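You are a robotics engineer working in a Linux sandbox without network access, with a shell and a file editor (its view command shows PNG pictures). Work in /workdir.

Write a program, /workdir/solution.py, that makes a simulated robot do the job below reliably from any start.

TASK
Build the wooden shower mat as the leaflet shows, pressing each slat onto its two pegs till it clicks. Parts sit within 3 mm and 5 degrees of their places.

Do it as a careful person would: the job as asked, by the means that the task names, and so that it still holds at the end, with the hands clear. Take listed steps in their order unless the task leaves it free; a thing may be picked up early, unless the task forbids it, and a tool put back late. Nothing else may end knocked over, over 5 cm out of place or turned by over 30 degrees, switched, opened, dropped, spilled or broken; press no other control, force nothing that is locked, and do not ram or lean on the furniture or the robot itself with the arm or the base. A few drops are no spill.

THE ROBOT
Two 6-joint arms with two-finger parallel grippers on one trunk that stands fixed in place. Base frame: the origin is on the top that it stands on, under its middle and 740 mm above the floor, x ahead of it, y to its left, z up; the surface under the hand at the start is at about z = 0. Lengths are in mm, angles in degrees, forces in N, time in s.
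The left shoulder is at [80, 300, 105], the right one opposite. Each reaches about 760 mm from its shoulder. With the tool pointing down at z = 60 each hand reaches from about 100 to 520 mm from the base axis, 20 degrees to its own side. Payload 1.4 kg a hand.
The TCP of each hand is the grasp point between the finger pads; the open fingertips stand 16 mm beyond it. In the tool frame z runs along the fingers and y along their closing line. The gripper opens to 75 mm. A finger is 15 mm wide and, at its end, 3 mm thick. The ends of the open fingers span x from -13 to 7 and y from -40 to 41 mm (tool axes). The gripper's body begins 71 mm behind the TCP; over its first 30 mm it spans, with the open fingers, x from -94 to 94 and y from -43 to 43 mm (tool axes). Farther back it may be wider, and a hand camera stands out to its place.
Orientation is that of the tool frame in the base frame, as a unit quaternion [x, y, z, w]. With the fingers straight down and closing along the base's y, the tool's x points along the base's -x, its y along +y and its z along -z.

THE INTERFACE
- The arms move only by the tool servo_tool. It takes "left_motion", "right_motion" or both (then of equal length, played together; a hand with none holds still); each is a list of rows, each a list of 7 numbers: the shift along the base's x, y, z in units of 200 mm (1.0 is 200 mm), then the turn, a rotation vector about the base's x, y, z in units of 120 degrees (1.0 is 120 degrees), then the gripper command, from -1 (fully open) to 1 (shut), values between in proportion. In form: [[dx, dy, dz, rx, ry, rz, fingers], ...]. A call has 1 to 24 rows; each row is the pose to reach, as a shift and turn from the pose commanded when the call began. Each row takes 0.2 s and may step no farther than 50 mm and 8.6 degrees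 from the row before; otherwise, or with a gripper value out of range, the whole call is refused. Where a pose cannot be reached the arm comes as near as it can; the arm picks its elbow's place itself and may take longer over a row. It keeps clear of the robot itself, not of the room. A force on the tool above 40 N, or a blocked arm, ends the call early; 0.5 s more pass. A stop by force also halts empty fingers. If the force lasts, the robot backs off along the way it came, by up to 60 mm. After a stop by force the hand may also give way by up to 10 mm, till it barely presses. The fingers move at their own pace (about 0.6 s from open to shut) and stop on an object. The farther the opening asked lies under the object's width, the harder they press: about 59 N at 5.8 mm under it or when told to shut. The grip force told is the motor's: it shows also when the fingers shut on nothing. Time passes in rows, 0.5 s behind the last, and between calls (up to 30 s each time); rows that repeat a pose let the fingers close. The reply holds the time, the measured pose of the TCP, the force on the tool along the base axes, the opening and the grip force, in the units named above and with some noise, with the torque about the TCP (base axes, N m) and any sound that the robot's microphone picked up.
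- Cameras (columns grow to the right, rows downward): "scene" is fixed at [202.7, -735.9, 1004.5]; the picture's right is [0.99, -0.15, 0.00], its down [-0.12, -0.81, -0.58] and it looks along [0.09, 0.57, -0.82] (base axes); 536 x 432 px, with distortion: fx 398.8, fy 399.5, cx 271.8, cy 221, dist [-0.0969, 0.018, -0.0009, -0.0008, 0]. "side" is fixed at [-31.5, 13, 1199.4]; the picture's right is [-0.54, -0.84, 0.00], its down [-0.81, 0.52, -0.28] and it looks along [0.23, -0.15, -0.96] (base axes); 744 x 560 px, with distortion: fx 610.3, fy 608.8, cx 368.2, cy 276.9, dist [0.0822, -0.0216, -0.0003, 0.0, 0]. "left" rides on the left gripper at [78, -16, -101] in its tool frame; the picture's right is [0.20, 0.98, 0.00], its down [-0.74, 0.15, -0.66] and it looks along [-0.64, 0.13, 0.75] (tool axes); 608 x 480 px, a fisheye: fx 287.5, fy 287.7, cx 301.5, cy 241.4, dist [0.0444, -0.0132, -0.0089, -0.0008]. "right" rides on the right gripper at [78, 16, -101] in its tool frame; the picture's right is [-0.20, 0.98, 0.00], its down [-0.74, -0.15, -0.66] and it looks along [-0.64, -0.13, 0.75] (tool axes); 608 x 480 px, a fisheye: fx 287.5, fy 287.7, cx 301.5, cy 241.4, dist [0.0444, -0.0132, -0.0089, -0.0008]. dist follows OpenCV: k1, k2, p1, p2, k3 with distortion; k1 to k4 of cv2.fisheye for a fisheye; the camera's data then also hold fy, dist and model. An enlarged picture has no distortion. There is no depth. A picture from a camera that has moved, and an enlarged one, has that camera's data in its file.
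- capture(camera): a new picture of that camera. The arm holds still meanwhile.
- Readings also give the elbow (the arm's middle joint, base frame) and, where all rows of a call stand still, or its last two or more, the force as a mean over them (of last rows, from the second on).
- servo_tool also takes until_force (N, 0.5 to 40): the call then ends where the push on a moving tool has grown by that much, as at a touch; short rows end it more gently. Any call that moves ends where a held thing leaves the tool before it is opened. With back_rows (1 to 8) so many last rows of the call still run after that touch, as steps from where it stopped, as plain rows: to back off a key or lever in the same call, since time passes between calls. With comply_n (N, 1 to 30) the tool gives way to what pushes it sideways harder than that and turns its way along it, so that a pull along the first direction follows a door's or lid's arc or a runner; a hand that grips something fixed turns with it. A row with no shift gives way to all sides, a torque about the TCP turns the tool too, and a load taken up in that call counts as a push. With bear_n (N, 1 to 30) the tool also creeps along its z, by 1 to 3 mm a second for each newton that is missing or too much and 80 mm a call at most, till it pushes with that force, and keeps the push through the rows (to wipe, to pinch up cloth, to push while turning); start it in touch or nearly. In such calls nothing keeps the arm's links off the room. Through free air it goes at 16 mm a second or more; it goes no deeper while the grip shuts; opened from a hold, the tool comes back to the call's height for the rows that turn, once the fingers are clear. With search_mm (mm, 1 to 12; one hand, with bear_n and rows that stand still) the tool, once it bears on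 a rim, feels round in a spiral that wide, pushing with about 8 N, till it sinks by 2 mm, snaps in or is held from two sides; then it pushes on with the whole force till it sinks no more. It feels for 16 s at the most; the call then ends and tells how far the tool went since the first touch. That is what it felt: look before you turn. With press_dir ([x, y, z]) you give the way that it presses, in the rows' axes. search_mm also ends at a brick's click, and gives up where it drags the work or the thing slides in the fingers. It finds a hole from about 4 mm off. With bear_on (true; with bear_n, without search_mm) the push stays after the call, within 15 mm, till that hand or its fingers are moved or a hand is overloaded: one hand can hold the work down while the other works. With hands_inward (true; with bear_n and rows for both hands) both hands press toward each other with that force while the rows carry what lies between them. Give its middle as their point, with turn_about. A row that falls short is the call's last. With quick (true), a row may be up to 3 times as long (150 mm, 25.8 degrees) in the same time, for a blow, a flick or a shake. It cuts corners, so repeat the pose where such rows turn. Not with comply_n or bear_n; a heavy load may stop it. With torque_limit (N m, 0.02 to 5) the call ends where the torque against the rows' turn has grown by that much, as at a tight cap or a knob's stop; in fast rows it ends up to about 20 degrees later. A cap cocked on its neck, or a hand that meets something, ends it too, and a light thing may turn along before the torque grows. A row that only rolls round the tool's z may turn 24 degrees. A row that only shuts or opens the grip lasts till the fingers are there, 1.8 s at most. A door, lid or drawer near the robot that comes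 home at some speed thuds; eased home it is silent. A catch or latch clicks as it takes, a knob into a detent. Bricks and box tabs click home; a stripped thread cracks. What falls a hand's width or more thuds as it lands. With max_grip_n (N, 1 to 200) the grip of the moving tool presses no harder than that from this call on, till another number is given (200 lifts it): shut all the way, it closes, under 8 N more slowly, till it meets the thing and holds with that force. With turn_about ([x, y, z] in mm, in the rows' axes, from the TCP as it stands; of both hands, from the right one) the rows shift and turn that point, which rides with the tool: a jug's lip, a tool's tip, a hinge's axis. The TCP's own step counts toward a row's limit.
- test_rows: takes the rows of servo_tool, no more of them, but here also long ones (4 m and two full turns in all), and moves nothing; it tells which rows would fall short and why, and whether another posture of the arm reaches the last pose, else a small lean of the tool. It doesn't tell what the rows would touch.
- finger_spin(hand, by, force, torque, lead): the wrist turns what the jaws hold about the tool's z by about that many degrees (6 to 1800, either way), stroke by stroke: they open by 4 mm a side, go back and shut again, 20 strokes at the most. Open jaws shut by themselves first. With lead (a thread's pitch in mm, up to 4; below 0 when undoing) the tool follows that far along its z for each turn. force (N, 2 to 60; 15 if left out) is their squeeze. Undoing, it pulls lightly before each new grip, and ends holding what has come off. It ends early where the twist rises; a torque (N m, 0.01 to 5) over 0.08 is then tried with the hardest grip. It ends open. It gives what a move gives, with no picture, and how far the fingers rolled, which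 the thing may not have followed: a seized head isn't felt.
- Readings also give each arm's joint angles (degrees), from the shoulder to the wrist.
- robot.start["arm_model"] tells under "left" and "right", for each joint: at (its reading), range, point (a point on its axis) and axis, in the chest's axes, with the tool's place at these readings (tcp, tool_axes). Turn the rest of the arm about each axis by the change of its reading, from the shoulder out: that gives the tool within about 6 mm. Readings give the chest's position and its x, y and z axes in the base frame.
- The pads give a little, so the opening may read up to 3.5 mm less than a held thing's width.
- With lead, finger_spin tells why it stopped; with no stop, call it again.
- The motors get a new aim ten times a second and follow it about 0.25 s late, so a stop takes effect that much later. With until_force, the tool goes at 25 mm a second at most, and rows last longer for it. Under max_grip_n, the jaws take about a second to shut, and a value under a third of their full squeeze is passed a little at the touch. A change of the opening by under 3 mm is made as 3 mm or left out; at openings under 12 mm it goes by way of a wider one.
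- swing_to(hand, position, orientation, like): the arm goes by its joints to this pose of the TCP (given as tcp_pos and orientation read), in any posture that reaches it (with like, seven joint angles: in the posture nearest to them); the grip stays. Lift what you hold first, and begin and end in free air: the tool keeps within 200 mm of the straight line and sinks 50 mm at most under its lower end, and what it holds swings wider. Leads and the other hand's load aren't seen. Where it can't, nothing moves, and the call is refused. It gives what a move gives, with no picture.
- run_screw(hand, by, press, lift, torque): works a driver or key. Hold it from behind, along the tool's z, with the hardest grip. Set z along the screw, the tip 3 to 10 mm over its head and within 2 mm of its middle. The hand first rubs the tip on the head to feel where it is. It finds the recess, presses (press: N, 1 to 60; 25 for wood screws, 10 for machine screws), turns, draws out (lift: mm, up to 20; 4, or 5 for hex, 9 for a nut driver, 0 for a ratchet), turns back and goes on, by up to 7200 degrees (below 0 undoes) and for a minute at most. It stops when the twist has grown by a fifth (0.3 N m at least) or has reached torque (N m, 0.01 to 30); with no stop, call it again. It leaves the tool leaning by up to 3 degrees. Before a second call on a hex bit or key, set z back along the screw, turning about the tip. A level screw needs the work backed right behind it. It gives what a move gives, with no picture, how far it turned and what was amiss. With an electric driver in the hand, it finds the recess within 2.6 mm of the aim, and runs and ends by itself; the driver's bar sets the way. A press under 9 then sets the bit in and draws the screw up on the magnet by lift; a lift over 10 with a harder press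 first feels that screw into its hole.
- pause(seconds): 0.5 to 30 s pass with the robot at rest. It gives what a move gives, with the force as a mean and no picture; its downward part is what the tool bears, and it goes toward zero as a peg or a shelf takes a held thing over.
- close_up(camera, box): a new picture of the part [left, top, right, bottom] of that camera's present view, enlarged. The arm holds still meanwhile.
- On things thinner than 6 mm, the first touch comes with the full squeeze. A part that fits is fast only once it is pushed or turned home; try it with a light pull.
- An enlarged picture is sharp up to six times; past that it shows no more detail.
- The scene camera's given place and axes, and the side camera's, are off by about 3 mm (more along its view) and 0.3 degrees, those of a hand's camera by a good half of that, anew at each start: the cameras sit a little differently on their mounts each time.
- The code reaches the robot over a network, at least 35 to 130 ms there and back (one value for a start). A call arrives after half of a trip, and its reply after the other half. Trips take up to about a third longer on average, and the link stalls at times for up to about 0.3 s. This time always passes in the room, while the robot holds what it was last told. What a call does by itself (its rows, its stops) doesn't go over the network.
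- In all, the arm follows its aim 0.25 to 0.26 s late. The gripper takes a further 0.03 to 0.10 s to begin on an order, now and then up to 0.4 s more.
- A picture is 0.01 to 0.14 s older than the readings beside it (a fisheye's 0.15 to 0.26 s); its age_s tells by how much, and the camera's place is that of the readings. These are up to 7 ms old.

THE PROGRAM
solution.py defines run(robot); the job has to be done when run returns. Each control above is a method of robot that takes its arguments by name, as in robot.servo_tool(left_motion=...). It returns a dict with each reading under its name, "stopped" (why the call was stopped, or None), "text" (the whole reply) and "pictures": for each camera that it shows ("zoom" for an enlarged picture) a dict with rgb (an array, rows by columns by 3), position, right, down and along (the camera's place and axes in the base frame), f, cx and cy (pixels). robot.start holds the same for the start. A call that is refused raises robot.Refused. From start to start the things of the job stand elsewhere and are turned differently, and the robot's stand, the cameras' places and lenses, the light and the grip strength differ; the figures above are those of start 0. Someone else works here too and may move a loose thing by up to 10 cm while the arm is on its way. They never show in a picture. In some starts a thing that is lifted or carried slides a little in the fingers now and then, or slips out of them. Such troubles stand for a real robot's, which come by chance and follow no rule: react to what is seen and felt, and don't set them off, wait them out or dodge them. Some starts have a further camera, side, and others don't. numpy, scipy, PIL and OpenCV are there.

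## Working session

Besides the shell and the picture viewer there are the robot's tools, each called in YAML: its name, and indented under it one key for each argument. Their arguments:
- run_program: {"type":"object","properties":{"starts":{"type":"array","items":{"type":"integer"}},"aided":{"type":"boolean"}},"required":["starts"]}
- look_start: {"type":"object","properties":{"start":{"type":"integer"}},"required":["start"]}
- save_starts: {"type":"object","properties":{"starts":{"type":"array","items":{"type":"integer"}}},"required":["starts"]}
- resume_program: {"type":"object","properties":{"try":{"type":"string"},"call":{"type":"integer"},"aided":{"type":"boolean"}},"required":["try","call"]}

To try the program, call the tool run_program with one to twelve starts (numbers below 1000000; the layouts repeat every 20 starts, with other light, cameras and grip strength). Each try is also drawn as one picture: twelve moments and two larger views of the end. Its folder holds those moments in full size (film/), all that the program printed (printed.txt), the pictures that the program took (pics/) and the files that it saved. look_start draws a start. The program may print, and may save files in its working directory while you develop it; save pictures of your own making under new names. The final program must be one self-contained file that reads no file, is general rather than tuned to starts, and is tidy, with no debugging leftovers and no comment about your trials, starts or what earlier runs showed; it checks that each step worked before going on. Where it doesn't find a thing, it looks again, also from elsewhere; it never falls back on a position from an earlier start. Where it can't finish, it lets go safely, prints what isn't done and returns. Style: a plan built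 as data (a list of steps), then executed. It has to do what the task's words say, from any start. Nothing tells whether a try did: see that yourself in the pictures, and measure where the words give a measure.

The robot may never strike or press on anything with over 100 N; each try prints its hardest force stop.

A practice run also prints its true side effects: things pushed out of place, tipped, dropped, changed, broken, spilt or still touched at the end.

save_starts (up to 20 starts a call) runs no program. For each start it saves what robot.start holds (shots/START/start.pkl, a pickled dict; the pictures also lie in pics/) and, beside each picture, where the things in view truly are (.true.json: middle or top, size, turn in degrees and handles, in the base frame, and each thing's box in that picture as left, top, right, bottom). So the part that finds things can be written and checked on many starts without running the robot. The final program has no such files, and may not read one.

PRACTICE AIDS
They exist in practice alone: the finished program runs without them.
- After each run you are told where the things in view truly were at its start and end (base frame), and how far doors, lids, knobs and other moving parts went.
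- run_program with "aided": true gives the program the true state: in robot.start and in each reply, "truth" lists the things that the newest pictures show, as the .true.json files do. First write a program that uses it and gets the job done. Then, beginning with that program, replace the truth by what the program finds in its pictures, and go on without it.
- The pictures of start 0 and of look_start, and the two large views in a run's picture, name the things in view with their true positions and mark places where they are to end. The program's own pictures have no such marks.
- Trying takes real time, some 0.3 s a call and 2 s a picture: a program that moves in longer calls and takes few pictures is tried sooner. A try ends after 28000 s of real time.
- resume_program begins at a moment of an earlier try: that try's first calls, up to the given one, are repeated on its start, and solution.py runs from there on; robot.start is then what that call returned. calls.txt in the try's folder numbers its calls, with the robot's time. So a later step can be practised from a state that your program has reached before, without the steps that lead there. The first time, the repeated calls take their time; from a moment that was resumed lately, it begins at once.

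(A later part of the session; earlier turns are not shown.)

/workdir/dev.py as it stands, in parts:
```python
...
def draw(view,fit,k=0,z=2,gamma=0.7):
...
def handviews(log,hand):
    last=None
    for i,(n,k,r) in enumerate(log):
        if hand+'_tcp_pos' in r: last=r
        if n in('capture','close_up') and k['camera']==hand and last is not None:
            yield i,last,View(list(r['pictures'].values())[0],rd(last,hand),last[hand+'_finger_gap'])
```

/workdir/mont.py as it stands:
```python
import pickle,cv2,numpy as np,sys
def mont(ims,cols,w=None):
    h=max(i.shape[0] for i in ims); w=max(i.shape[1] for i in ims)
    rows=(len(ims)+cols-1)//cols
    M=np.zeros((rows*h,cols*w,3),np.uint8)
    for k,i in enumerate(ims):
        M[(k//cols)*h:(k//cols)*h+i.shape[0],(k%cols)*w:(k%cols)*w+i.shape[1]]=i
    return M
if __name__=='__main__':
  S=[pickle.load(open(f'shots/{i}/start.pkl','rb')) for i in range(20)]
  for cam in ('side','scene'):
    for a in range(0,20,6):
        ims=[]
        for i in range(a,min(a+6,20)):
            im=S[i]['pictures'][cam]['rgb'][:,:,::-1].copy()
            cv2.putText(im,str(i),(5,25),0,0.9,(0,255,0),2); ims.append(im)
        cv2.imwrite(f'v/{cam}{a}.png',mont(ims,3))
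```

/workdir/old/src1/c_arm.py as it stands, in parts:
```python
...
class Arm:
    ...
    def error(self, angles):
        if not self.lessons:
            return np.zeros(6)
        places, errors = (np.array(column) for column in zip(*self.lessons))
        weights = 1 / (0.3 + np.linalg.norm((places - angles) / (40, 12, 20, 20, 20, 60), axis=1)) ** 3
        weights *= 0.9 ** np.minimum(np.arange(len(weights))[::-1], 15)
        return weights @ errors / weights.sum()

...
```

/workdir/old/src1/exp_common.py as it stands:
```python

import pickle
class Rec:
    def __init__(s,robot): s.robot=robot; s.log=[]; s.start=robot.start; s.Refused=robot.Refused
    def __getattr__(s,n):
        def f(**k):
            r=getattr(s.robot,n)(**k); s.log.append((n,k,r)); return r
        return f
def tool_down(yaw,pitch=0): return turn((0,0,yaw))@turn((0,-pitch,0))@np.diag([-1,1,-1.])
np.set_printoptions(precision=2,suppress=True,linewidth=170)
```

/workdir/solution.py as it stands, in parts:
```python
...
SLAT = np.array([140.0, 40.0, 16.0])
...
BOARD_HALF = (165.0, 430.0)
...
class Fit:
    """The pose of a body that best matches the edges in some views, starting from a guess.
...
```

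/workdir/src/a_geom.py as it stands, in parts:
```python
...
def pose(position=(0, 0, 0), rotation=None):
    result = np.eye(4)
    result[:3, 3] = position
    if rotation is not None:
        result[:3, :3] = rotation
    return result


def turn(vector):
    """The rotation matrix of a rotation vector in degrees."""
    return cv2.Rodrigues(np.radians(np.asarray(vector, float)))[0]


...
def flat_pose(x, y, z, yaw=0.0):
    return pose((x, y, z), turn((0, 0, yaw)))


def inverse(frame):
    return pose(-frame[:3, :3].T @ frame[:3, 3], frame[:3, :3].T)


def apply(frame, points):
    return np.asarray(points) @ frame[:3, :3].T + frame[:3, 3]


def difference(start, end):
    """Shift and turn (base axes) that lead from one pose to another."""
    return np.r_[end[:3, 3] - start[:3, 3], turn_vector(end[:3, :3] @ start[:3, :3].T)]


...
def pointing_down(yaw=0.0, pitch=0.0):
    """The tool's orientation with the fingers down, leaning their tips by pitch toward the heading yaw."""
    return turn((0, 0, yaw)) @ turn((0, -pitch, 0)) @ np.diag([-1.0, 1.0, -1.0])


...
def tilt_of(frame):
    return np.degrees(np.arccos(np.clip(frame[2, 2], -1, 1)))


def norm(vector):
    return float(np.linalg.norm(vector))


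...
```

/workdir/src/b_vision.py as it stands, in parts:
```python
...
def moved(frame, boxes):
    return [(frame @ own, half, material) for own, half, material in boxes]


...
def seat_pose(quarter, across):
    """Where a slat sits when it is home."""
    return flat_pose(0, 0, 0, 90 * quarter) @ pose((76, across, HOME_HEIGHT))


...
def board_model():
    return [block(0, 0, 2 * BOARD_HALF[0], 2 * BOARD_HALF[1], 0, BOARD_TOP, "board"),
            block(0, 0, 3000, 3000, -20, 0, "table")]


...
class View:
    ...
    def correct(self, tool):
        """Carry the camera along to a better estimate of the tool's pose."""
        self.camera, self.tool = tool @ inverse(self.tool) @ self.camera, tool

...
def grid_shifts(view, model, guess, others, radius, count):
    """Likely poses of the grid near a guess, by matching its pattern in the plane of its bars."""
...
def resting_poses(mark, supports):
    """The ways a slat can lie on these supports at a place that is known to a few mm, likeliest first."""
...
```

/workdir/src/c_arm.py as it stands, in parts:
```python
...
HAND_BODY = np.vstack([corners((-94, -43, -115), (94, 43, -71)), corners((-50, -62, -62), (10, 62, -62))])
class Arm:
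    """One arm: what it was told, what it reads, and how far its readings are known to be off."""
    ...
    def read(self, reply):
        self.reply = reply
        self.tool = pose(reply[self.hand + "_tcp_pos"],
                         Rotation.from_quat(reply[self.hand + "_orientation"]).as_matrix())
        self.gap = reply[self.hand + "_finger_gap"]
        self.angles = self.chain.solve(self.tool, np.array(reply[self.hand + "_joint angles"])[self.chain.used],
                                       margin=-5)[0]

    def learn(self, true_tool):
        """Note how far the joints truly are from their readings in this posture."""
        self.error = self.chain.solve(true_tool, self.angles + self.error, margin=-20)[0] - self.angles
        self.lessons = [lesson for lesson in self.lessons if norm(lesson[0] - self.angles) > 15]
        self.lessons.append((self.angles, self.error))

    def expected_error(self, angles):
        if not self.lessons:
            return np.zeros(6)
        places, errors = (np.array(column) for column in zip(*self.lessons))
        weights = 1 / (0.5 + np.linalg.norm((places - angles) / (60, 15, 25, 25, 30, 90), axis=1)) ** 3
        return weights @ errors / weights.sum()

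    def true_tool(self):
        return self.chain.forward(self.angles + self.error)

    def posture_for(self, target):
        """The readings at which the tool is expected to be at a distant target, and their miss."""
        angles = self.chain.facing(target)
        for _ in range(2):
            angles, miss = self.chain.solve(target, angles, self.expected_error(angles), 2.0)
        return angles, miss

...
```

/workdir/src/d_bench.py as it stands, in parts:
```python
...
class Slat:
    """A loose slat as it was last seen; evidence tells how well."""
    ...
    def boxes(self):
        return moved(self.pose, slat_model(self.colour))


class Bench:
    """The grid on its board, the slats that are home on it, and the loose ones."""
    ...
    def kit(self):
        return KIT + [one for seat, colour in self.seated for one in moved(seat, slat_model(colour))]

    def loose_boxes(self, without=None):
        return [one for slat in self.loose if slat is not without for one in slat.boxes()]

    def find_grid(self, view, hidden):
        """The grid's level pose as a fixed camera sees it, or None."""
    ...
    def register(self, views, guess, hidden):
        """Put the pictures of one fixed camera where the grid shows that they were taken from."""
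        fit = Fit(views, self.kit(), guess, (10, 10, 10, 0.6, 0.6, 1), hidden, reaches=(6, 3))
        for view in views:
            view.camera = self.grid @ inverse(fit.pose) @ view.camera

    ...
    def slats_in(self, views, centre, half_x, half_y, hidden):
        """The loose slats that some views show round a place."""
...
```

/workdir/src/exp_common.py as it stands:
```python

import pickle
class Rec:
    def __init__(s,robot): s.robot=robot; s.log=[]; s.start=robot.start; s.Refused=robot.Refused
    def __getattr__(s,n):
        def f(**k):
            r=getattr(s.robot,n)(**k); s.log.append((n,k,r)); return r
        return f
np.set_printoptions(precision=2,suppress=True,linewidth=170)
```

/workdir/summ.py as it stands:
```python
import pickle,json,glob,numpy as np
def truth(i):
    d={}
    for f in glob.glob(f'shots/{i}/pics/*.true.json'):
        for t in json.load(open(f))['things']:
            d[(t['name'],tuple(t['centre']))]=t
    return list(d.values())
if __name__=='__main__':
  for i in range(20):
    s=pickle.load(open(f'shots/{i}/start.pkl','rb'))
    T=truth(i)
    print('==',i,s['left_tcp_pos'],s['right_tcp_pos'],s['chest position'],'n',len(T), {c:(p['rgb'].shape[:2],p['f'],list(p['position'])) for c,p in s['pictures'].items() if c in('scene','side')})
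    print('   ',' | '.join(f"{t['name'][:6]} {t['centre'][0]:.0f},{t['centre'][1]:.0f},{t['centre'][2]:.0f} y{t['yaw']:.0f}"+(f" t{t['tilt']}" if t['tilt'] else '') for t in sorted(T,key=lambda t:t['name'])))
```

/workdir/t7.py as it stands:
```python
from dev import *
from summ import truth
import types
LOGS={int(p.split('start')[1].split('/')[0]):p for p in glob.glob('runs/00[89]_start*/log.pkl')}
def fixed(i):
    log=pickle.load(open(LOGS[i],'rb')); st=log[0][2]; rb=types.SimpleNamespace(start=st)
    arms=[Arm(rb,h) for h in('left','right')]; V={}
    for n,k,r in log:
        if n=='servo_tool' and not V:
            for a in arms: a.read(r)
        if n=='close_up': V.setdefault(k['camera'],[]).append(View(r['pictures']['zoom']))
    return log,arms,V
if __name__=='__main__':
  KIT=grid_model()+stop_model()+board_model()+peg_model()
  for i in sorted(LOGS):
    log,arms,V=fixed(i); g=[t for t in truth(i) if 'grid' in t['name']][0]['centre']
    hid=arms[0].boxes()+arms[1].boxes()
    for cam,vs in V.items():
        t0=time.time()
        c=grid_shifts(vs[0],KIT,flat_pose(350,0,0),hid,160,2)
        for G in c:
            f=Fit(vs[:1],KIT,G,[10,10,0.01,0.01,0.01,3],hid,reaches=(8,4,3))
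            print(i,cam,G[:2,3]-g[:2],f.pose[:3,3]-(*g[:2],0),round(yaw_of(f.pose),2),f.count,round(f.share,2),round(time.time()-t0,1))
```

```bash
cd /workdir
cat > t9.py <<'E'
from t8 import *
for i in [int(a) for a in sys.argv[1:]] or sorted(LOGS):
    log,arms,V=fixed(i); g=[t for t in truth(i) if 'grid' in t['name']][0]['centre']; T=[t for t in truth(i) if 'slat' in t['name']]
    hid=arms[0].boxes()+arms[1].boxes(); B=Bench(); B.grid=flat_pose(*g[:2],0); ims=[]
    for cam,vs in V.items():
        G=B.find_grid(vs[0],hid); B.register(vs,G,hid)
    for k,side in ((1,1),(2,-1)): B.loose+=B.slats_in([V[c][k] for c in V],apply(B.grid,(0,side*330,0)),230,190,hid)
    for A in arms:
        H=list(handviews(log,A.hand))[::-1]; row=[]
        for n,(j,r,v) in enumerate(H):
            A.read(r); A.error=A.expected_error(A.angles); v.correct(A.true_tool()); t0=time.time()
            oth=B.loose_boxes()
            if n==0:
                best=None
                for k,G in enumerate(grid_shifts(v,B.kit(),B.grid,oth,50,4)):
                    f=Fit([v],B.kit(),G,(10,10,10,4,4,4),oth,reaches=(24,16,10,6,3),pivot=v.tool[:3,3])
                    if f.share>0.7: break
            else:
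                k=0; f=Fit([v],B.kit(),B.grid,(5,5,5,1.5,1.5,1.5),oth,reaches=(16,10,6,3),pivot=v.tool[:3,3])
            new=B.grid@inverse(f.pose)@v.tool; d=difference(v.tool,new); v.correct(new); A.learn(new)
            print(i,A.hand,n,k,f.count,round(f.share,2),d.round(1),'err',A.error.round(1),'spread',f.spread.round(1),round(time.time()-t0,1))
            row.append(draw(v,f,z=1))
        ims.append(np.hstack(row))
    cv2.imwrite(f'v/h{i}.png',np.vstack(ims))
E
python t9.py
```

```text
0 left 0 0 1480 0.87 [-0.7 18.9  1.8  2.6  1.9  3. ] err [-2.3  0.2 -0.3  3.2  0.9  0.7] spread [0.2 0.2 0.2 0.1 0.1 0.1] 0.2
0 left 1 0 1191 0.91 [ 8.6 -3.4 -1.6 -0.5 -0.8 -2. ] err [-1.8  1.5 -1.2  2.   0.7 -0.9] spread [0.3 0.4 0.4 0.1 0.1 0.1] 0.1
0 left 2 0 127 0.65 [ 6.6 -2.2 -0.4 -0.9 -0.3  1.6] err [-1.6  2.5 -2.1  2.4 -0.3  1.3] spread [1.2 3.1 3.5 0.5 0.5 0.3] 0.1
0 right 0 0 1672 0.94 [ -2.3 -13.1  -0.3  -1.4   1.6  -1.9] err [-1.7 -0.3  0.6  1.7  0.1  0.3] spread [0.2 0.2 0.2 0.1 0.1 0. ] 0.2
0 right 1 0 1588 0.96 [ 8.7  2.3 -2.5  0.7 -0.8  2.2] err [-1.6  1.  -0.   0.3 -0.2 -1.9] spread [0.2 0.2 0.4 0.1 0.1 0. ] 0.1
0 right 2 0 304 0.43 [ 9.1 -0.8  2.6  1.4  1.4  0.4] err [-0.7  4.2 -3.5  2.7 -0.5 -1. ] spread [0.9 1.7 1.2 0.4 0.3 0.2] 0.1
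1 left 0 0 1486 0.89 [-1.7 14.8  0.7  2.6  3.3 -0.7] err [-1.7  1.7 -1.7  4.3 -0.1 -2.4] spread [0.2 0.2 0.3 0.1 0.1 0. ] 0.2
1 left 1 0 1316 0.93 [ 5.6 -2.1 -1.4 -0.4 -0.6 -0.7] err [-1.6  2.3 -2.1  3.3 -0.4 -3. ] spread [0.3 0.3 0.4 0.1 0.1 0. ] 0.1
1 left 2 0 521 0.89 [  8.1 -10.3  -2.4  -1.2  -0.4   0.7] err [ 0.3  2.8 -2.   3.2 -1.8 -0.3] spread [0.8 1.4 1.4 0.4 0.2 0.2] 0.1
1 right 0 0 1548 0.96 [-1.4 -1.6 -2.4 -0.5 -1.   2.4] err [ 0.7 -0.9  1.6 -1.2  0.9 -1.8] spread [0.2 0.2 0.2 0.1 0.1 0. ] 0.2
1 right 1 0 1324 0.96 [ 0.   1.9  2.5  0.5 -0.4  1.2] err [ 1.1 -1.2  1.3 -1.1  0.6 -2.6] spread [0.3 0.3 0.4 0.1 0.1 0.1] 0.1
1 right 2 0 436 0.89 [-3.8 -2.5 -2.2  1.4 -0.  -0.8] err [-0.8 -0.8  1.5 -0.9 -0.5 -3.5] spread [0.7 1.1 1.7 0.4 0.2 0.1] 0.1
2 left 0 0 1588 0.94 [ 2.6  8.3 -1.8  2.   1.9  0.5] err [-1.2  1.9 -1.6  2.4  0.4 -0.7] spread [0.2 0.2 0.2 0.1 0.1 0. ] 0.2
2 left 1 0 1341 0.95 [ 2.4 -0.8 -3.7 -0.2 -0.2 -1. ] err [-1.1  2.2 -1.1  1.3  0.3 -1.5] spread [0.3 0.3 0.3 0.1 0.1 0. ] 0.1
2 left 2 0 436 0.88 [ 4.4 -8.9 -2.  -0.7 -0.1  0.7] err [ 0.5  2.1 -0.7  1.3 -0.5  0.9] spread [0.7 1.3 1.7 0.4 0.2 0.1] 0.1
2 right 0 0 1519 0.92 [ 2.  -5.  -1.8 -1.7  0.4  5. ] err [ 0.2  0.9 -0.6  1.   0.8 -4.9] spread [0.2 0.2 0.3 0.1 0.1 0. ] 0.2
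2 right 1 0 1338 0.98 [-0.   1.6 -1.2  0.3 -0.4  0.8] err [ 0.6  0.6 -0.1  0.3  0.6 -5.3] spread [0.3 0.4 0.5 0.1 0.1 0. ] 0.1
2 right 2 0 509 0.9 [ 0.4  4.7 -3.3  1.4 -0.2 -0.6] err [ 0.5  0.7  0.5  0.3 -0.7 -4.7] spread [0.9 1.5 1.7 0.4 0.2 0.2] 0.1
5 left 0 0 1469 0.85 [-0.9  3.  -1.9  0.8  0.3  1.7] err [-0.2  0.1  0.4  0.2  0.5  1.4] spread [0.2 0.1 0.2 0.1 0.1 0. ] 0.2
5 left 1 0 1309 0.92 [ 3.1 -0.1 -0.1 -0.4 -0.6 -1. ] err [-0.4  0.2  0.2 -0.3  0.3  0.3] spread [0.3 0.3 0.3 0.1 0.1 0. ] 0.1
5 left 2 0 75 0.86 [ 2.8 -2.8  1.6 -0.7 -0.3  1. ] err [-0.2  0.5 -0.4  0.3 -0.5  1.7] spread [1.6 1.4 3.5 0.5 0.7 0.2] 0.1
5 right 0 0 1727 0.95 [-4.5 -2.9 -2.3  0.6  0.9 -1.8] err [-0.6 -0.9  1.7 -0.5 -0.9  1.3] spread [0.2 0.1 0.1 0.1 0.1 0. ] 0.2
5 right 1 0 1789 0.97 [ 5.1  0.3  2.5  0.3 -0.6  1.6] err [-0.7 -0.3  0.5 -0.5 -1.  -0.4] spread [0.2 0.2 0.2 0.  0.1 0. ] 0.1
5 right 2 0 517 0.94 [ 0.8  0.8  0.6  0.4 -0.3 -1.7] err [-1.  -0.4  0.6 -0.5 -1.5  1.3] spread [0.4 0.7 0.7 0.2 0.2 0.1] 0.1
6 left 0 0 1414 0.84 [-2.3 -5.5  0.9 -0.2 -3.5  2.1] err [ 1.9 -2.2  2.3 -2.8  2.5  3.8] spread [0.2 0.1 0.2 0.1 0.1 0.1] 0.3
6 left 1 0 1293 0.91 [ 1.   2.7  4.9 -0.5 -0.5 -1.1] err [ 1.  -2.7  1.5 -2.2  2.1  1.9] spread [0.3 0.3 0.2 0.1 0.1 0. ] 0.1
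6 left 2 0 43 0.63 [-5.  -0.7  2.1  0.4  0.1  2. ] err [ 0.7 -3.6  2.1 -1.8  2.6  3.7] spread [2.1 1.7 3.9 0.7 0.9 0.4] 0.1
6 right 0 0 1758 0.97 [-1.2 -5.6 -1.6 -0.5  1.3 -1. ] err [-0.9  0.2  0.2  0.9 -0.4  0.1] spread [0.2 0.1 0.1 0.1 0.1 0. ] 0.2
6 right 1 0 1760 0.98 [ 2.3  0.7 -0.   0.2 -0.3  0.6] err [-0.8  0.5 -0.   0.5 -0.5 -0.5] spread [0.2 0.2 0.3 0.  0.1 0. ] 0.1
6 right 2 0 502 0.95 [ 2.6  5.3  0.2  1.3 -0.5 -0.7] err [-0.5  0.5 -0.1  0.9 -1.8  0.6] spread [0.6 1.3 0.8 0.3 0.2 0.1] 0.1
9 left 0 0 1525 0.88 [-6.3  3.9  2.6 -0.7 -1.3  1.8] err [ 0.1 -3.   2.9 -1.4  0.4  1.9] spread [0.2 0.2 0.2 0.1 0.1 0. ] 0.2
9 left 1 0 1326 0.88 [ 5.5  2.2  4.1 -0.8 -0.9 -1.9] err [-0.9 -2.9  1.8 -1.4 -0.2 -1. ] spread [0.3 0.3 0.5 0.1 0.1 0. ] 0.1
9 left 2 0 197 0.63 [-2.5  6.5 -0.9 -0.5 -0.6  2.4] err [-3.1 -2.7  2.  -1.8 -0.8 -0.4] spread [1.3 2.1 2.7 0.6 0.4 0.2] 0.1
9 right 0 0 1559 0.96 [-1.9 -8.7 -0.4 -1.5  1.4 -3.2] err [-1.1  0.4 -0.2  1.9  0.4  2.1] spread [0.2 0.1 0.2 0.1 0.1 0. ] 0.2
9 right 1 0 1306 0.94 [ 8.2  0.9 -2.9  0.6 -0.9  1.9] err [-1.3  1.3 -0.5  0.3  0.1 -0. ] spread [0.3 0.3 0.5 0.1 0.1 0. ] 0.1
9 right 2 0 236 0.81 [ 4.6  3.9  1.8  1.1 -0.2 -1.7] err [-0.9  2.  -1.6  1.4 -0.9  2.4] spread [1.2 2.7 3.4 0.6 0.4 0.3] 0.1
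10 left 0 0 1412 0.93 [-2.5  0.2 -0.8 -0.8 -0.7  3.5] err [-0.1 -1.5  2.  -1.5  0.1  3.3] spread [0.3 0.2 0.3 0.1 0.1 0.1] 0.2
10 left 1 0 1219 0.94 [ 2.2  0.2  2.2 -0.1 -0.7 -1.2] err [-0.1 -1.6  1.5 -1.6  0.2  2.2] spread [0.3 0.4 0.4 0.1 0.1 0.1] 0.1
10 left 2 0 91 0.98 [-1.   2.7  0.4 -0.2 -0.8  0.9] err [-1.3 -1.9  1.7 -1.9 -0.4  2.1] spread [1.4 2.7 4.2 1.1 0.8 0.3] 0.1
10 right 0 0 1974 0.98 [-0.7 -5.6  1.  -1.5 -0.9 -0.6] err [ 0.2 -0.7  0.6  0.3  1.8  0.6] spread [0.1 0.2 0.1 0.1 0.1 0. ] 0.3
10 right 1 0 1768 0.97 [ 3.9  1.7  1.6  0.6 -0.4  1.5] err [ 0.2 -0.2 -0.2  0.1  1.4 -0.8] spread [0.2 0.2 0.3 0.1 0.1 0. ] 0.1
10 right 2 0 966 0.97 [-0.3  0.9 -1.1  1.4 -0.6 -0.9] err [-0.7 -0.1  0.   0.2  0.  -0.6] spread [0.4 0.6 0.4 0.1 0.1 0.1] 0.1
11 left 0 0 1723 0.87 [-2.   1.8 -0.4 -0.1 -1.2  2.3] err [ 0.1 -1.5  1.8 -1.3  0.9  2.4] spread [0.1 0.2 0.1 0.1 0.1 0. ] 0.4
11 left 1 0 1711 0.89 [ 1.3  0.3  3.2 -0.3 -0.3 -0.9] err [-0.  -1.6  1.1 -0.9  0.7  1.4] spread [0.2 0.2 0.3 0.1 0.1 0. ] 0.1
11 left 2 0 788 0.83 [-1.1  4.4  0.6 -0.4 -0.6  1. ] err [-1.5 -1.4  0.9 -1.   0.1  1.1] spread [0.6 0.8 0.6 0.1 0.2 0.1] 0.1
11 right 0 0 1314 0.9 [-2.   0.7  0.2 -0.2 -1.5  1.1] err [ 0.9 -1.2  1.3 -1.1  1.1 -0.2] spread [0.3 0.2 0.3 0.1 0.1 0.1] 0.2
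11 right 1 0 1127 0.9 [ 0.6 -0.2  1.2  0.2 -0.4  1.1] err [ 1.  -1.4  1.2 -1.2  1.  -1.2] spread [0.4 0.4 0.5 0.1 0.1 0.1] 0.1
11 right 2 0 56 0.62 [-0.2 -1.9  0.  -0.2 -0.1  0.6] err [ 0.8 -1.4  1.2 -1.4  1.2 -1.8] spread [2.5 1.9 4.7 0.8 1.1 0.5] 0.1
12 left 0 0 1292 0.77 [-0.3  5.2  3.4  1.4 -1.7  1.3] err [ 0.3 -1.2  0.7  0.1  2.3  1.5] spread [0.3 0.2 0.3 0.1 0.1 0.1] 0.2
12 left 1 0 1258 0.84 [ 3.1 -0.2  1.2 -0.3 -0.6 -1.7] err [ 0.3 -1.1  0.2 -0.2  2.2 -0.2] spread [0.3 0.3 0.3 0.1 0.1 0. ] 0.1
12 left 2 0 177 0.69 [-0.4  1.2 -2.4 -0.5 -0.3  1.7] err [-0.6 -0.9  0.6 -0.6  1.6  0.9] spread [1.1 2.  2.9 0.7 0.5 0.2] 0.1
12 right 0 0 1487 0.85 [  3.5 -18.6   0.1  -3.7   2.7  -2.9] err [-2.5  2.2 -2.2  4.4  1.2  0.3] spread [0.3 0.1 0.2 0.1 0.1 0.1] 0.2
12 right 1 0 1349 0.89 [ 6.2  3.  -5.2  0.3 -0.6  1.6] err [-1.9  3.1 -2.   2.6  1.2 -0.7] spread [0.3 0.3 0.2 0.1 0.1 0. ] 0.1
12 right 2 0 250 0.79 [ 6.3 10.8 -4.4  0.8 -1.  -1.9] err [-0.5  2.5 -0.8  1.8 -0.3  2.9] spread [0.8 1.5 2.4 0.5 0.4 0.1] 0.1
17 left 0 0 1442 0.84 [-1.2 17.2  2.   3.   2.9  3.4] err [-2.2  1.2 -1.4  4.3  0.6  1.2] spread [0.2 0.2 0.2 0.1 0.1 0. ] 0.2
17 left 1 0 1180 0.84 [ 7.2 -4.8 -3.5 -0.3 -0.7 -1.5] err [-1.3  2.4 -1.9  2.8  0.5  0.6] spread [0.3 0.3 0.6 0.1 0.1 0.1] 0.1
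17 left 2 0 326 0.7 [ 7.9 -9.7 -1.2 -1.3 -0.2  1.3] err [ 0.2  3.  -2.2  3.3 -0.9  3.6] spread [1.1 2.  1.7 0.5 0.3 0.2] 0.1
17 right 0 0 1487 0.9 [-1.6  2.  -2.2 -0.4 -1.7 -2.3] err [ 1.  -1.   1.6 -1.6  1.7  3.1] spread [0.2 0.1 0.2 0.1 0.1 0. ] 0.2
17 right 1 0 1285 0.89 [ 0.1 -2.2  2.4  0.4 -0.6  0.8] err [ 0.4 -1.7  1.5 -1.5  1.5  1.8] spread [0.3 0.3 0.3 0.1 0.1 0.1] 0.1
17 right 2 0 238 0.77 [-3.  -3.5 -1.6  0.9 -0.6 -1.5] err [-1.5 -1.6  1.9 -1.8  0.4  1.6] spread [1.1 1.8 2.7 0.6 0.4 0.2] 0.1
18 left 0 0 1349 0.79 [ 0.8  6.  -2.6  1.2  0.1 -1.1] err [-0.3  0.1  0.6  0.1  0.8 -1.5] spread [0.2 0.2 0.2 0.1 0.1 0.1] 0.2
18 left 1 0 1140 0.8 [ 1.7  0.   0.6 -0.2 -0.4 -0.5] err [-0.4  0.   0.4 -0.1  0.7 -2.1] spread [0.3 0.3 0.4 0.1 0.1 0.1] 0.1
18 left 2 0 372 0.75 [-0.9  0.6 -4.2 -1.5 -0.1  0.5] err [-1.6  0.7  0.8 -0.3 -0.6 -2.6] spread [0.7 1.3 1.8 0.4 0.2 0.1] 0.1
18 right 0 0 1432 0.85 [-1.8 -1.7 -2.9  0.3  1.7 -4.8] err [-1.1  0.4  0.3  0.4 -1.   3.7] spread [0.2 0.1 0.2 0.1 0.1 0. ] 0.2
18 right 1 0 1238 0.86 [ 3.1 -0.8 -1.5  0.1 -0.6  1.5] err [-1.2  0.5  0.4 -0.4 -0.9  2.2] spread [0.3 0.3 0.3 0.1 0.1 0.1] 0.1
18 right 2 0 288 0.81 [-0.   1.8 -1.9  0.8 -0.3 -1.3] err [-1.6  0.5  0.8 -0.5 -1.8  3.3] spread [1.1 1.8 2.7 0.6 0.4 0.2] 0.1
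```

```bash
cd /workdir
cat > src/e_plan.py <<'E'


# ---------------------------------------------------------------- choosing arm, slat and grasp

HALF_TURN = flat_pose(0, 0, 0, 180)
GRIPS = [(along, pitch) for along in (0, -13, 13, -26, 26) for pitch in (8, 0, 15, -8, 22, -15, 29)]
FINGER_SIDES = np.array([(x, thickness, z) for z, thickness, xs in (
    (16, 3.0, (-4, 4)), (11, 3.9, (-9, 0, 5)), (6, 4.7, (-14, -4, 6)), (-7, 7.0, (-28, -10, 8))) for x in xs])


def grasp_pose(along, pitch, roll=0.0, depth=10.0):
    """The tool in a slat's frame, its fingertips at this place along the slat and this deep under its top."""
    return (pose((along, 0, SLAT[2] / 2 - depth), turn((roll, 0, 0)) @ pointing_down(0, pitch))
            @ pose((0, 0, -16)))


def distance_to(boxes, points):
    """The least distance from any of the points to any of the boxes; below zero if one lies inside."""
    least = np.inf
    for frame, half, _ in boxes:
        beyond = np.abs((points - frame[:3, 3]) @ frame[:3, :3]) - half
        least = min(least, (np.linalg.norm(np.maximum(beyond, 0), axis=1) + np.minimum(beyond.max(1), 0)).min())
    return least


def near(boxes, frame, radius):
    return [one for one in boxes if distance_to([one], frame[None, :3, 3]) < radius]


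def strain(arm, tool, bench):
    """How awkward it is for an arm to work at this pose of the tool; infinite if it can't."""
    outward = (tool[:3, 3] - arm.chain.points[0]) * (1, 1, 0)
    if norm(outward) > 660:
        return np.inf
    body = apply(tool, HAND_BODY)
    from_base = np.linalg.norm(body[body[:, 2] < 190, :2] - arm.chain.points[0, :2], axis=1).min(initial=200)
    if from_base < 62 or body[:, 2].min() < 42:
        return np.inf
    angles, miss = arm.posture_for(pose(outward / norm(outward) * 5 + (0, 0, 14)) @ tool)
    if miss > 0.5:
        return np.inf
    room = np.abs(arm.chain.limits - angles[:, None]).min(1) / (5, 5, 14, 6, 5, 5)
    return 10 * np.exp(-room).sum() + 10 * np.exp((62 - from_base) / 10) + bench.overshoot(body) / 3


class Grasp:
    """A way for an arm to take a slat: tool is the hand's pose in the slat's frame."""

    def __init__(self, arm, slat, grip, tool, opening, cost):
        self.arm, self.slat, self.grip, self.tool, self.opening, self.cost = arm, slat, grip, tool, opening, cost


def grasps(arm, slat, bench):
    """The best grasp of a slat for each grip, where the arm reaches it and the fingers have room."""
    obstacles = near(moved(bench.grid, bench.kit()) + bench.loose_boxes(slat), slat.pose, 90)
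    best = {}
    for flip in (np.eye(4), HALF_TURN):
        lean = np.degrees(np.arcsin((slat.pose @ flip)[2, 1]))
        for grip in GRIPS:
            choices = []
            for roll, depth, opening in itertools.product((0, -10 * np.sign(lean)) if abs(lean) > 14 else (0,),
                                                          (10, 8), (58, 52, 47)):
                tool = flip @ grasp_pose(*grip, roll, depth)
                sides = FINGER_SIDES + (0, opening / 2, 0)
                room = distance_to(obstacles, apply(slat.pose @ tool, np.vstack([sides, sides * (1, -1, 1)])))
                slack = (opening - SLAT[1]) / 2 - abs(roll) / 8
                cost = 8 * np.exp(-min(room, 6) / 2) + 8 * np.exp(-slack / 2) + (10 - depth) / 2 + abs(roll) / 20
                choices.append((cost if room > -1 else np.inf, opening, tool))
            cost, opening, tool = min(choices, key=lambda choice: choice[0])
            if cost < np.inf:
                cost += strain(arm, slat.pose @ tool, bench) + (grip[0] / 20) ** 2 + ((grip[1] - 6) / 16) ** 2
            if cost < (best[grip].cost if grip in best else np.inf):
                best[grip] = Grasp(arm, slat, grip, tool, opening, cost)
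    return list(best.values())


def placing(arm, place, held, bench):
    """The strain of putting a held slat at a place, and that place, turned end for end if that is easier."""
    return min(((strain(arm, end @ inverse(held), bench), end) for end in (place, place @ HALF_TURN)),
               key=lambda choice: choice[0])
E
cat >> src/d_bench.py <<'E'

    def overshoot(self, points):
        """How far points reach into the room of the leaflet."""
        x, y, z = apply(inverse(self.grid), points).T
        return max(np.minimum(x - BOARD_HALF[0] - 0.6 * z, 2 * (LEAFLET_HALF + 15 - np.abs(y))).max(), 0)
E
cat > t10.py <<'E'
from dev import *
from summ import truth
import types
def world(i):
    st=pickle.load(open(f'shots/{i}/start.pkl','rb')); rb=types.SimpleNamespace(start=st)
    arms=[Arm(rb,h) for h in('left','right')]; B=Bench(); T=truth(i)
    B.grid=flat_pose(*[t for t in T if 'grid' in t['name']][0]['centre'][:2],0)
    for t in T:
        if 'slat' in t['name']:
            P=resting_poses(flat_pose(*t['centre'],t['yaw']),moved(B.grid,board_model()))
            p=min(P,key=lambda p:abs(tilt_of(p)-t['tilt']))
            if abs(tilt_of(p)-t['tilt'])>4: print('  rest?',t['centre'],t['tilt'],[round(tilt_of(p)) for p in P])
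            B.loose.append(Slat(t['name'].split()[0],p,100))
    return arms,B
if __name__=='__main__':
  for i in [int(a) for a in sys.argv[1:]] or range(20):
    arms,B=world(i); out=[]; t0=time.time()
    for colour,across in (('cream',26),('orange',76),('brown',126)):
        S=[s for s in B.loose if s.colour==colour]; C=np.full((4,4),1e3); best={}
        for A in arms:
            P=[{g:placing(A,B.grid@seat_pose(q,across),inverse(grasp_pose(*g)),B)[0] for g in GRIPS} for q in range(4)]
            for k,s in enumerate(S):
                for g in grasps(A,s,B):
                    for q in range(4):
                        c=g.cost+P[q][g.grip]
                        if c<C[k,q]: C[k,q]=c; best[k,q]=g
        for k,q in sorted(zip(*linear_sum_assignment(C)),key=lambda x:x[1]):
            g=best.get((k,q)); out.append(f"{colour[0]}{q}:{g.arm.hand[0]}{g.grip[0]},{g.grip[1]},{g.opening}={C[k,q]:.0f}" if g else f"{colour[0]}{q}:NONE{S[k].pose[:2,3]}")
        B.loose=[s for s in B.loose if s.colour!=colour]
    print(i,' '.join(out),round(time.time()-t0),flush=True)
E
(python t10.py 0 1 2 3 4 5 6 7 8 9 > v/p1.txt &  python t10.py 10 11 12 13 14 15 16 17 18 19 > v/p2.txt; wait); cat v/p1.txt v/p2.txt
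```

```text
0 c0:r0,15,58=2 c1:l0,8,58=1 c2:l0,15,58=1 c3:r0,8,58=1 o0:l0,15,58=2 o1:l0,0,58=2 o2:r26,0,58=4 o3:r-26,22,58=7 b0:l0,15,58=1 b1:l0,8,58=1 b2:r0,8,58=1 b3:r0,15,52=4 11
1 c0:l-13,15,58=3 c1:l0,8,58=1 c2:r13,0,58=3 c3:r-13,8,58=2 o0:l0,15,58=1 o1:l0,8,58=1 o2:r0,0,58=1 o3:r0,15,58=2 b0:l0,8,58=1 b1:l0,0,58=1 b2:r0,0,58=1 b3:r0,22,58=3 13
2 c0:l0,22,58=2 c1:l0,8,58=1 c2:r0,8,58=1 c3:r0,8,58=1 o0:l0,15,58=1 o1:l0,8,58=1 o2:r0,8,58=1 o3:r-13,22,58=3 b0:l0,8,58=1 b1:l13,-8,58=5 b2:r0,0,58=1 b3:r0,22,58=3 11
3 c0:l0,15,58=2 c1:l0,8,58=1 c2:r0,8,58=1 c3:r0,8,58=1 o0:l0,15,58=1 o1:l0,8,58=1 o2:r0,0,58=1 o3:r0,15,58=2 b0:l0,8,58=1 b1:l0,0,58=2 b2:r13,0,58=3 b3:r0,22,58=3 12
4 c0:l0,15,58=2 c1:l0,8,58=1 c2:r13,0,58=2 c3:r0,8,58=1 o0:l0,15,58=1 o1:l0,0,58=2 o2:r0,8,58=1 o3:r0,15,58=2 b0:l0,8,58=1 b1:l0,8,58=1 b2:r0,8,58=1 b3:r0,22,58=3 11
5 c0:l0,15,58=2 c1:l0,8,58=1 c2:r13,0,58=2 c3:r0,8,58=1 o0:l0,8,58=1 o1:l0,8,58=1 o2:r13,0,58=2 o3:r0,8,58=1 b0:l0,8,58=1 b1:l13,0,58=2 b2:r0,8,58=1 b3:r0,15,58=2 10
6 c0:l0,15,58=2 c1:l0,8,58=1 c2:r13,0,58=2 c3:r0,8,58=1 o0:l0,8,58=1 o1:l0,8,58=1 o2:r13,0,52=2 o3:r0,8,58=1 b0:l0,8,58=1 b1:l13,0,58=2 b2:r0,8,58=1 b3:r0,8,58=1 11
7 c0:l0,22,58=3 c1:l0,8,58=1 c2:r0,8,58=1 c3:r0,8,58=1 o0:l0,15,58=1 o1:l0,8,58=1 o2:r0,8,58=1 o3:r0,15,58=1 b0:l0,15,58=1 b1:l0,8,58=1 b2:r0,0,58=1 b3:r0,15,58=2 12
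8 c0:l0,15,58=2 c1:l0,8,58=1 c2:r0,8,58=1 c3:r0,8,52=2 o0:l0,15,58=1 o1:l0,0,58=1 o2:r0,0,58=1 o3:r0,15,58=1 b0:l0,8,58=1 b1:l13,-8,58=3 b2:r0,0,58=1 b3:r0,22,58=3 13
9 c0:l0,15,58=1 c1:l0,15,58=1 c2:r0,8,58=1 c3:r0,8,58=1 o0:l0,15,58=1 o1:l0,8,58=1 o2:r0,8,58=1 o3:r0,15,58=2 b0:l0,8,58=1 b1:r0,8,58=1 b2:l26,-15,58=10 b3:r0,22,58=3 12
10 c0:r0,15,58=2 c1:l0,15,58=1 c2:r0,0,58=1 c3:r0,8,58=1 o0:l0,22,58=2 o1:l0,8,58=1 o2:r0,0,58=1 o3:r0,15,58=2 b0:l0,15,58=2 b1:l0,8,58=1 b2:r0,8,58=1 b3:r0,15,58=2 12
11 c0:l0,15,58=2 c1:l0,8,58=1 c2:r0,15,58=2 c3:r0,15,58=2 o0:l0,15,58=3 o1:l0,8,58=1 o2:r0,8,58=1 o3:r0,22,58=2 b0:l0,8,58=1 b1:r0,22,58=2 b2:r0,8,58=1 b3:l0,29,58=4 12
12 c0:l0,8,58=1 c1:l0,0,58=2 c2:r13,0,58=2 c3:r0,8,58=1 o0:l0,8,58=1 o1:l0,0,58=1 o2:r0,0,58=1 o3:r0,8,58=1 b0:l0,8,58=1 b1:l0,8,58=2 b2:r0,0,58=1 b3:r0,15,58=2 10
13 c0:l0,15,58=2 c1:l0,0,58=1 c2:r0,15,58=2 c3:r0,15,58=2 o0:l0,8,58=1 o1:l0,0,58=1 o2:r0,8,58=1 o3:r0,22,58=3 b0:l0,8,58=1 b1:l0,0,58=2 b2:r0,8,58=1 b3:r-13,29,58=6 12
14 c0:l0,15,58=1 c1:l0,8,58=1 c2:r0,8,58=1 c3:r0,8,58=1 o0:l0,15,58=1 o1:l0,8,58=1 o2:r13,0,58=2 o3:r0,15,52=2 b0:l0,8,58=1 b1:l13,-8,58=3 b2:r13,0,58=3 b3:r0,22,58=3 12
15 c0:l0,8,58=1 c1:l0,-15,58=9 c2:r0,8,58=2 c3:r0,15,58=2 o0:l0,15,58=1 o1:l0,8,58=1 o2:r0,8,58=1 o3:l0,22,58=2 b0:l0,8,58=1 b1:r0,22,58=2 b2:r0,8,58=1 b3:l0,29,58=4 11
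16 c0:l0,15,58=2 c1:l0,0,58=1 c2:r13,0,58=2 c3:r0,8,58=1 o0:l0,15,58=1 o1:l0,0,58=2 o2:r0,8,58=1 o3:r0,15,58=2 b0:l0,8,58=1 b1:l0,0,58=1 b2:r0,8,58=1 b3:r0,22,58=3 12
17 c0:l0,15,58=2 c1:l0,8,58=1 c2:r0,8,58=1 c3:r0,8,58=1 o0:l0,15,58=1 o1:l0,8,58=1 o2:r0,8,58=1 o3:r0,15,58=2 b0:l0,8,58=1 b1:l0,0,58=1 b2:r0,8,58=1 b3:r0,22,58=3 12
18 c0:l0,15,58=2 c1:l0,8,58=1 c2:r0,8,58=1 c3:r0,8,58=1 o0:l0,15,58=1 o1:l13,-8,58=4 o2:r0,8,58=1 o3:r0,15,58=2 b0:l0,8,58=1 b1:l0,0,58=1 b2:r0,0,58=2 b3:r0,22,58=3 13
19 c0:l0,15,58=3 c1:l0,8,58=1 c2:r0,8,58=1 c3:r0,8,58=1 o0:l0,15,58=1 o1:l13,0,58=2 o2:r13,0,58=2 o3:r0,15,58=2 b0:l0,8,58=1 b1:l0,0,58=1 b2:r0,8,58=1 b3:r0,22,58=3 13
```

```bash
cd /workdir
python - <<'E'
import pickle
log=pickle.load(open('runs/007_start0/log.pkl','rb'))
for n,k,r in log:
    if 'heard' in r.get('text',''): print([ (a,b) for a,b in r.items() if not a.startswith(('left','right','chest','text'))])
E
cat > src/exp5.py <<'E'
def run(robot):
    A=Arm(robot,'left'); first=True
    for az in (0,-45):
      for pitch in (-15,0,15):
        for yaw in (0,45,90):
            ok=None
            for r in range(230,90,-10):
                T=pose((60+r*np.cos(np.radians(az)),300+r*np.sin(np.radians(az)),34),pointing_down(az+yaw,pitch))
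                rep=robot.test_rows(left_motion=[(difference(A.command,T)/(200,200,200,120,120,120)).tolist()+[0.]])
                if first: print(rep['text'][:300],list(rep)); first=False
                if 'short' in rep['text'] and 'no row' not in rep['text'].lower(): 
                    b=apply(T,[(94,0,-71),(94,0,-115),(94,30,-71),(94,-30,-71)]); print(az,pitch,yaw,r,np.linalg.norm(b[:,:2]-(60,300),axis=1).min().round(),A.posture_for(T)[1]<0.5,rep['text'][:110].replace('\n',' ')); break
E
cat src/[a-c]_*.py src/exp_common.py src/exp5.py > solution.py
```

```text
[('stopped', None), ('clock', 90.1), ('heard', 'snap'), ('pictures', {})]
```

resume_program:
  try: "009_start0"
  call: 0

```text
refused: call: 1 to 24 in that try
```

resume_program:
  try: "009_start0"
  call: 1

```text
start 0: the program ran to its end; ended at 11 s after 121 calls; force stops 0; side effects: none; picture: runs/010_start0/film.png
truly, at the start (base frame, mm): cream slat middle [252.0, 167.0, 20.0], turned -14.0 degrees; cream slat middle [290.0, -336.0, 20.0], turned 0.0 degrees; cream slat middle [460.0, 378.0, 20.0], turned 31.0 degrees; cream slat middle [453.0, -260.0, 20.0], turned 0.0 degrees; orange slat middle [248.0, 352.0, 20.0], turned -131.0 degrees; orange slat middle [220.0, -240.0, 20.0], turned 171.0 degrees; orange slat middle [498.0, 277.0, 20.0], turned -178.0 degrees; orange slat middle [519.0, -506.0, 14.0], turned 30.0 degrees; brown slat middle [290.0, 246.0, 20.0], turned 0.0 degrees; brown slat middle [213.0, -481.0, 18.0], turned 173.0 degrees; brown slat middle [453.0, 170.0, 20.0], turned 0.0 degrees; brown slat middle [429.0, -370.0, 20.0], turned -105.0 degrees; drainage grid middle [370.0, -45.0, 20.0], turned -90.0 degrees; shower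 mat kit board middle [370.0, -45.0, 10.0], turned -90.0 degrees; leaflet middle [642.0, -65.0, 133.0], turned -90.0 degrees
truly, at the end (base frame, mm): cream slat middle [252.0, 167.0, 20.0], turned -14.0 degrees; cream slat middle [290.0, -336.0, 20.0], turned 0.0 degrees; cream slat middle [460.0, 378.0, 20.0], turned 31.0 degrees; cream slat middle [453.0, -260.0, 20.0], turned 0.0 degrees; orange slat middle [248.0, 352.0, 20.0], turned -131.0 degrees; orange slat middle [220.0, -240.0, 20.0], turned 171.0 degrees; orange slat middle [498.0, 277.0, 20.0], turned -178.0 degrees; orange slat middle [519.0, -506.0, 14.0], turned 30.0 degrees; brown slat middle [290.0, 246.0, 20.0], turned 0.0 degrees; brown slat middle [213.0, -481.0, 18.0], turned 173.0 degrees; brown slat middle [453.0, 170.0, 20.0], turned 0.0 degrees; brown slat middle [429.0, -370.0, 20.0], turned -105.0 degrees; drainage grid middle [370.0, -45.0, 20.0], turned -90.0 degrees; shower mat kit board middle [370.0, -45.0, 10.0], turned -90.0 degrees; leaflet middle [642.0, -65.0, 133.0], turned -90.0 degrees; tape strip middle [439.0, 810.0, 97.0], its own corners [[417.0, 797.0, 124.0], [438.0, 785.0, 124.0], [460.0, 822.0, 69.0], [439.0, 834.0, 69.0]], 73% lying open
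every row is in reach ['stopped', 'text', 'every row is in reach', 'pictures']
0 -15 0 130 58.0 True left hand would fall short: row 1 (row 1: the arm would meet the robot's body; short by 80.0 mm and 24.0 degre
0 -15 90 130 123.0 True left hand would fall short: row 1 (row 1: the arm would meet the robot's body; short by 48.0 mm and 3.0 degree
0 0 0 170 76.0 True left hand would fall short: row 1 (row 1: the arm would meet the robot's body; short by 86.0 mm and 25.0 degre
0 0 45 100 47.0 True left hand would fall short: row 1 (row 1: the arm would meet the robot's body; short by 101.0 mm and 12.0 degr
0 0 90 140 145.0 True left hand would fall short: row 1 (row 1: the arm would meet the robot's body; short by 50.0 mm and 3.0 degree
0 15 0 200 79.0 True left hand would fall short: row 1 (row 1: the arm would meet the robot's body; short by 117.0 mm and 31.0 degr
0 15 45 120 60.0 True left hand would fall short: row 1 (row 1: the arm would meet the robot's body; short by 22.0 mm and 3.0 degree
0 15 90 140 155.0 True left hand would fall short: row 1 (row 1: the arm would meet the robot's body; short by 69.0 mm and 6.0 degree
-45 -15 0 220 148.0 True left hand would fall short: row 1 (row 1: the arm would meet the robot's body; short by 224.0 mm and 68.0 degr
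-45 -15 45 150 83.0 True left hand would fall short: row 1 (row 1: the arm would meet the robot's body; short by 196.0 mm and 43.0 degr
-45 -15 90 210 194.0 True left hand would fall short: row 1 (row 1: the arm would meet the robot's body; short by 176.0 mm and 14.0 degr
-45 0 0 230 136.0 True left hand would fall short: row 1 (row 1: the arm would meet the robot's body; short by 252.0 mm and 74.0 degr
-45 0 45 180 103.0 True left hand would fall short: row 1 (row 1: the arm would meet the robot's body; short by 217.0 mm and 45.0 degr
-45 0 90 230 221.0 True left hand would fall short: row 1 (row 1: the arm would meet the robot's body; short by 189.0 mm and 14.0 degr
-45 15 0 230 109.0 True left hand would fall short: row 1 (row 1: the arm would meet the robot's body; short by 256.0 mm and 75.0 degr
-45 15 45 200 116.0 True left hand would fall short: row 1 (row 1: the arm would meet the robot's body; short by 242.0 mm and 48.0 degr
-45 15 90 230 228.0 True left hand would fall short: row 1 (row 1: the arm would meet the robot's body; short by 201.0 mm and 17.0 degr
```

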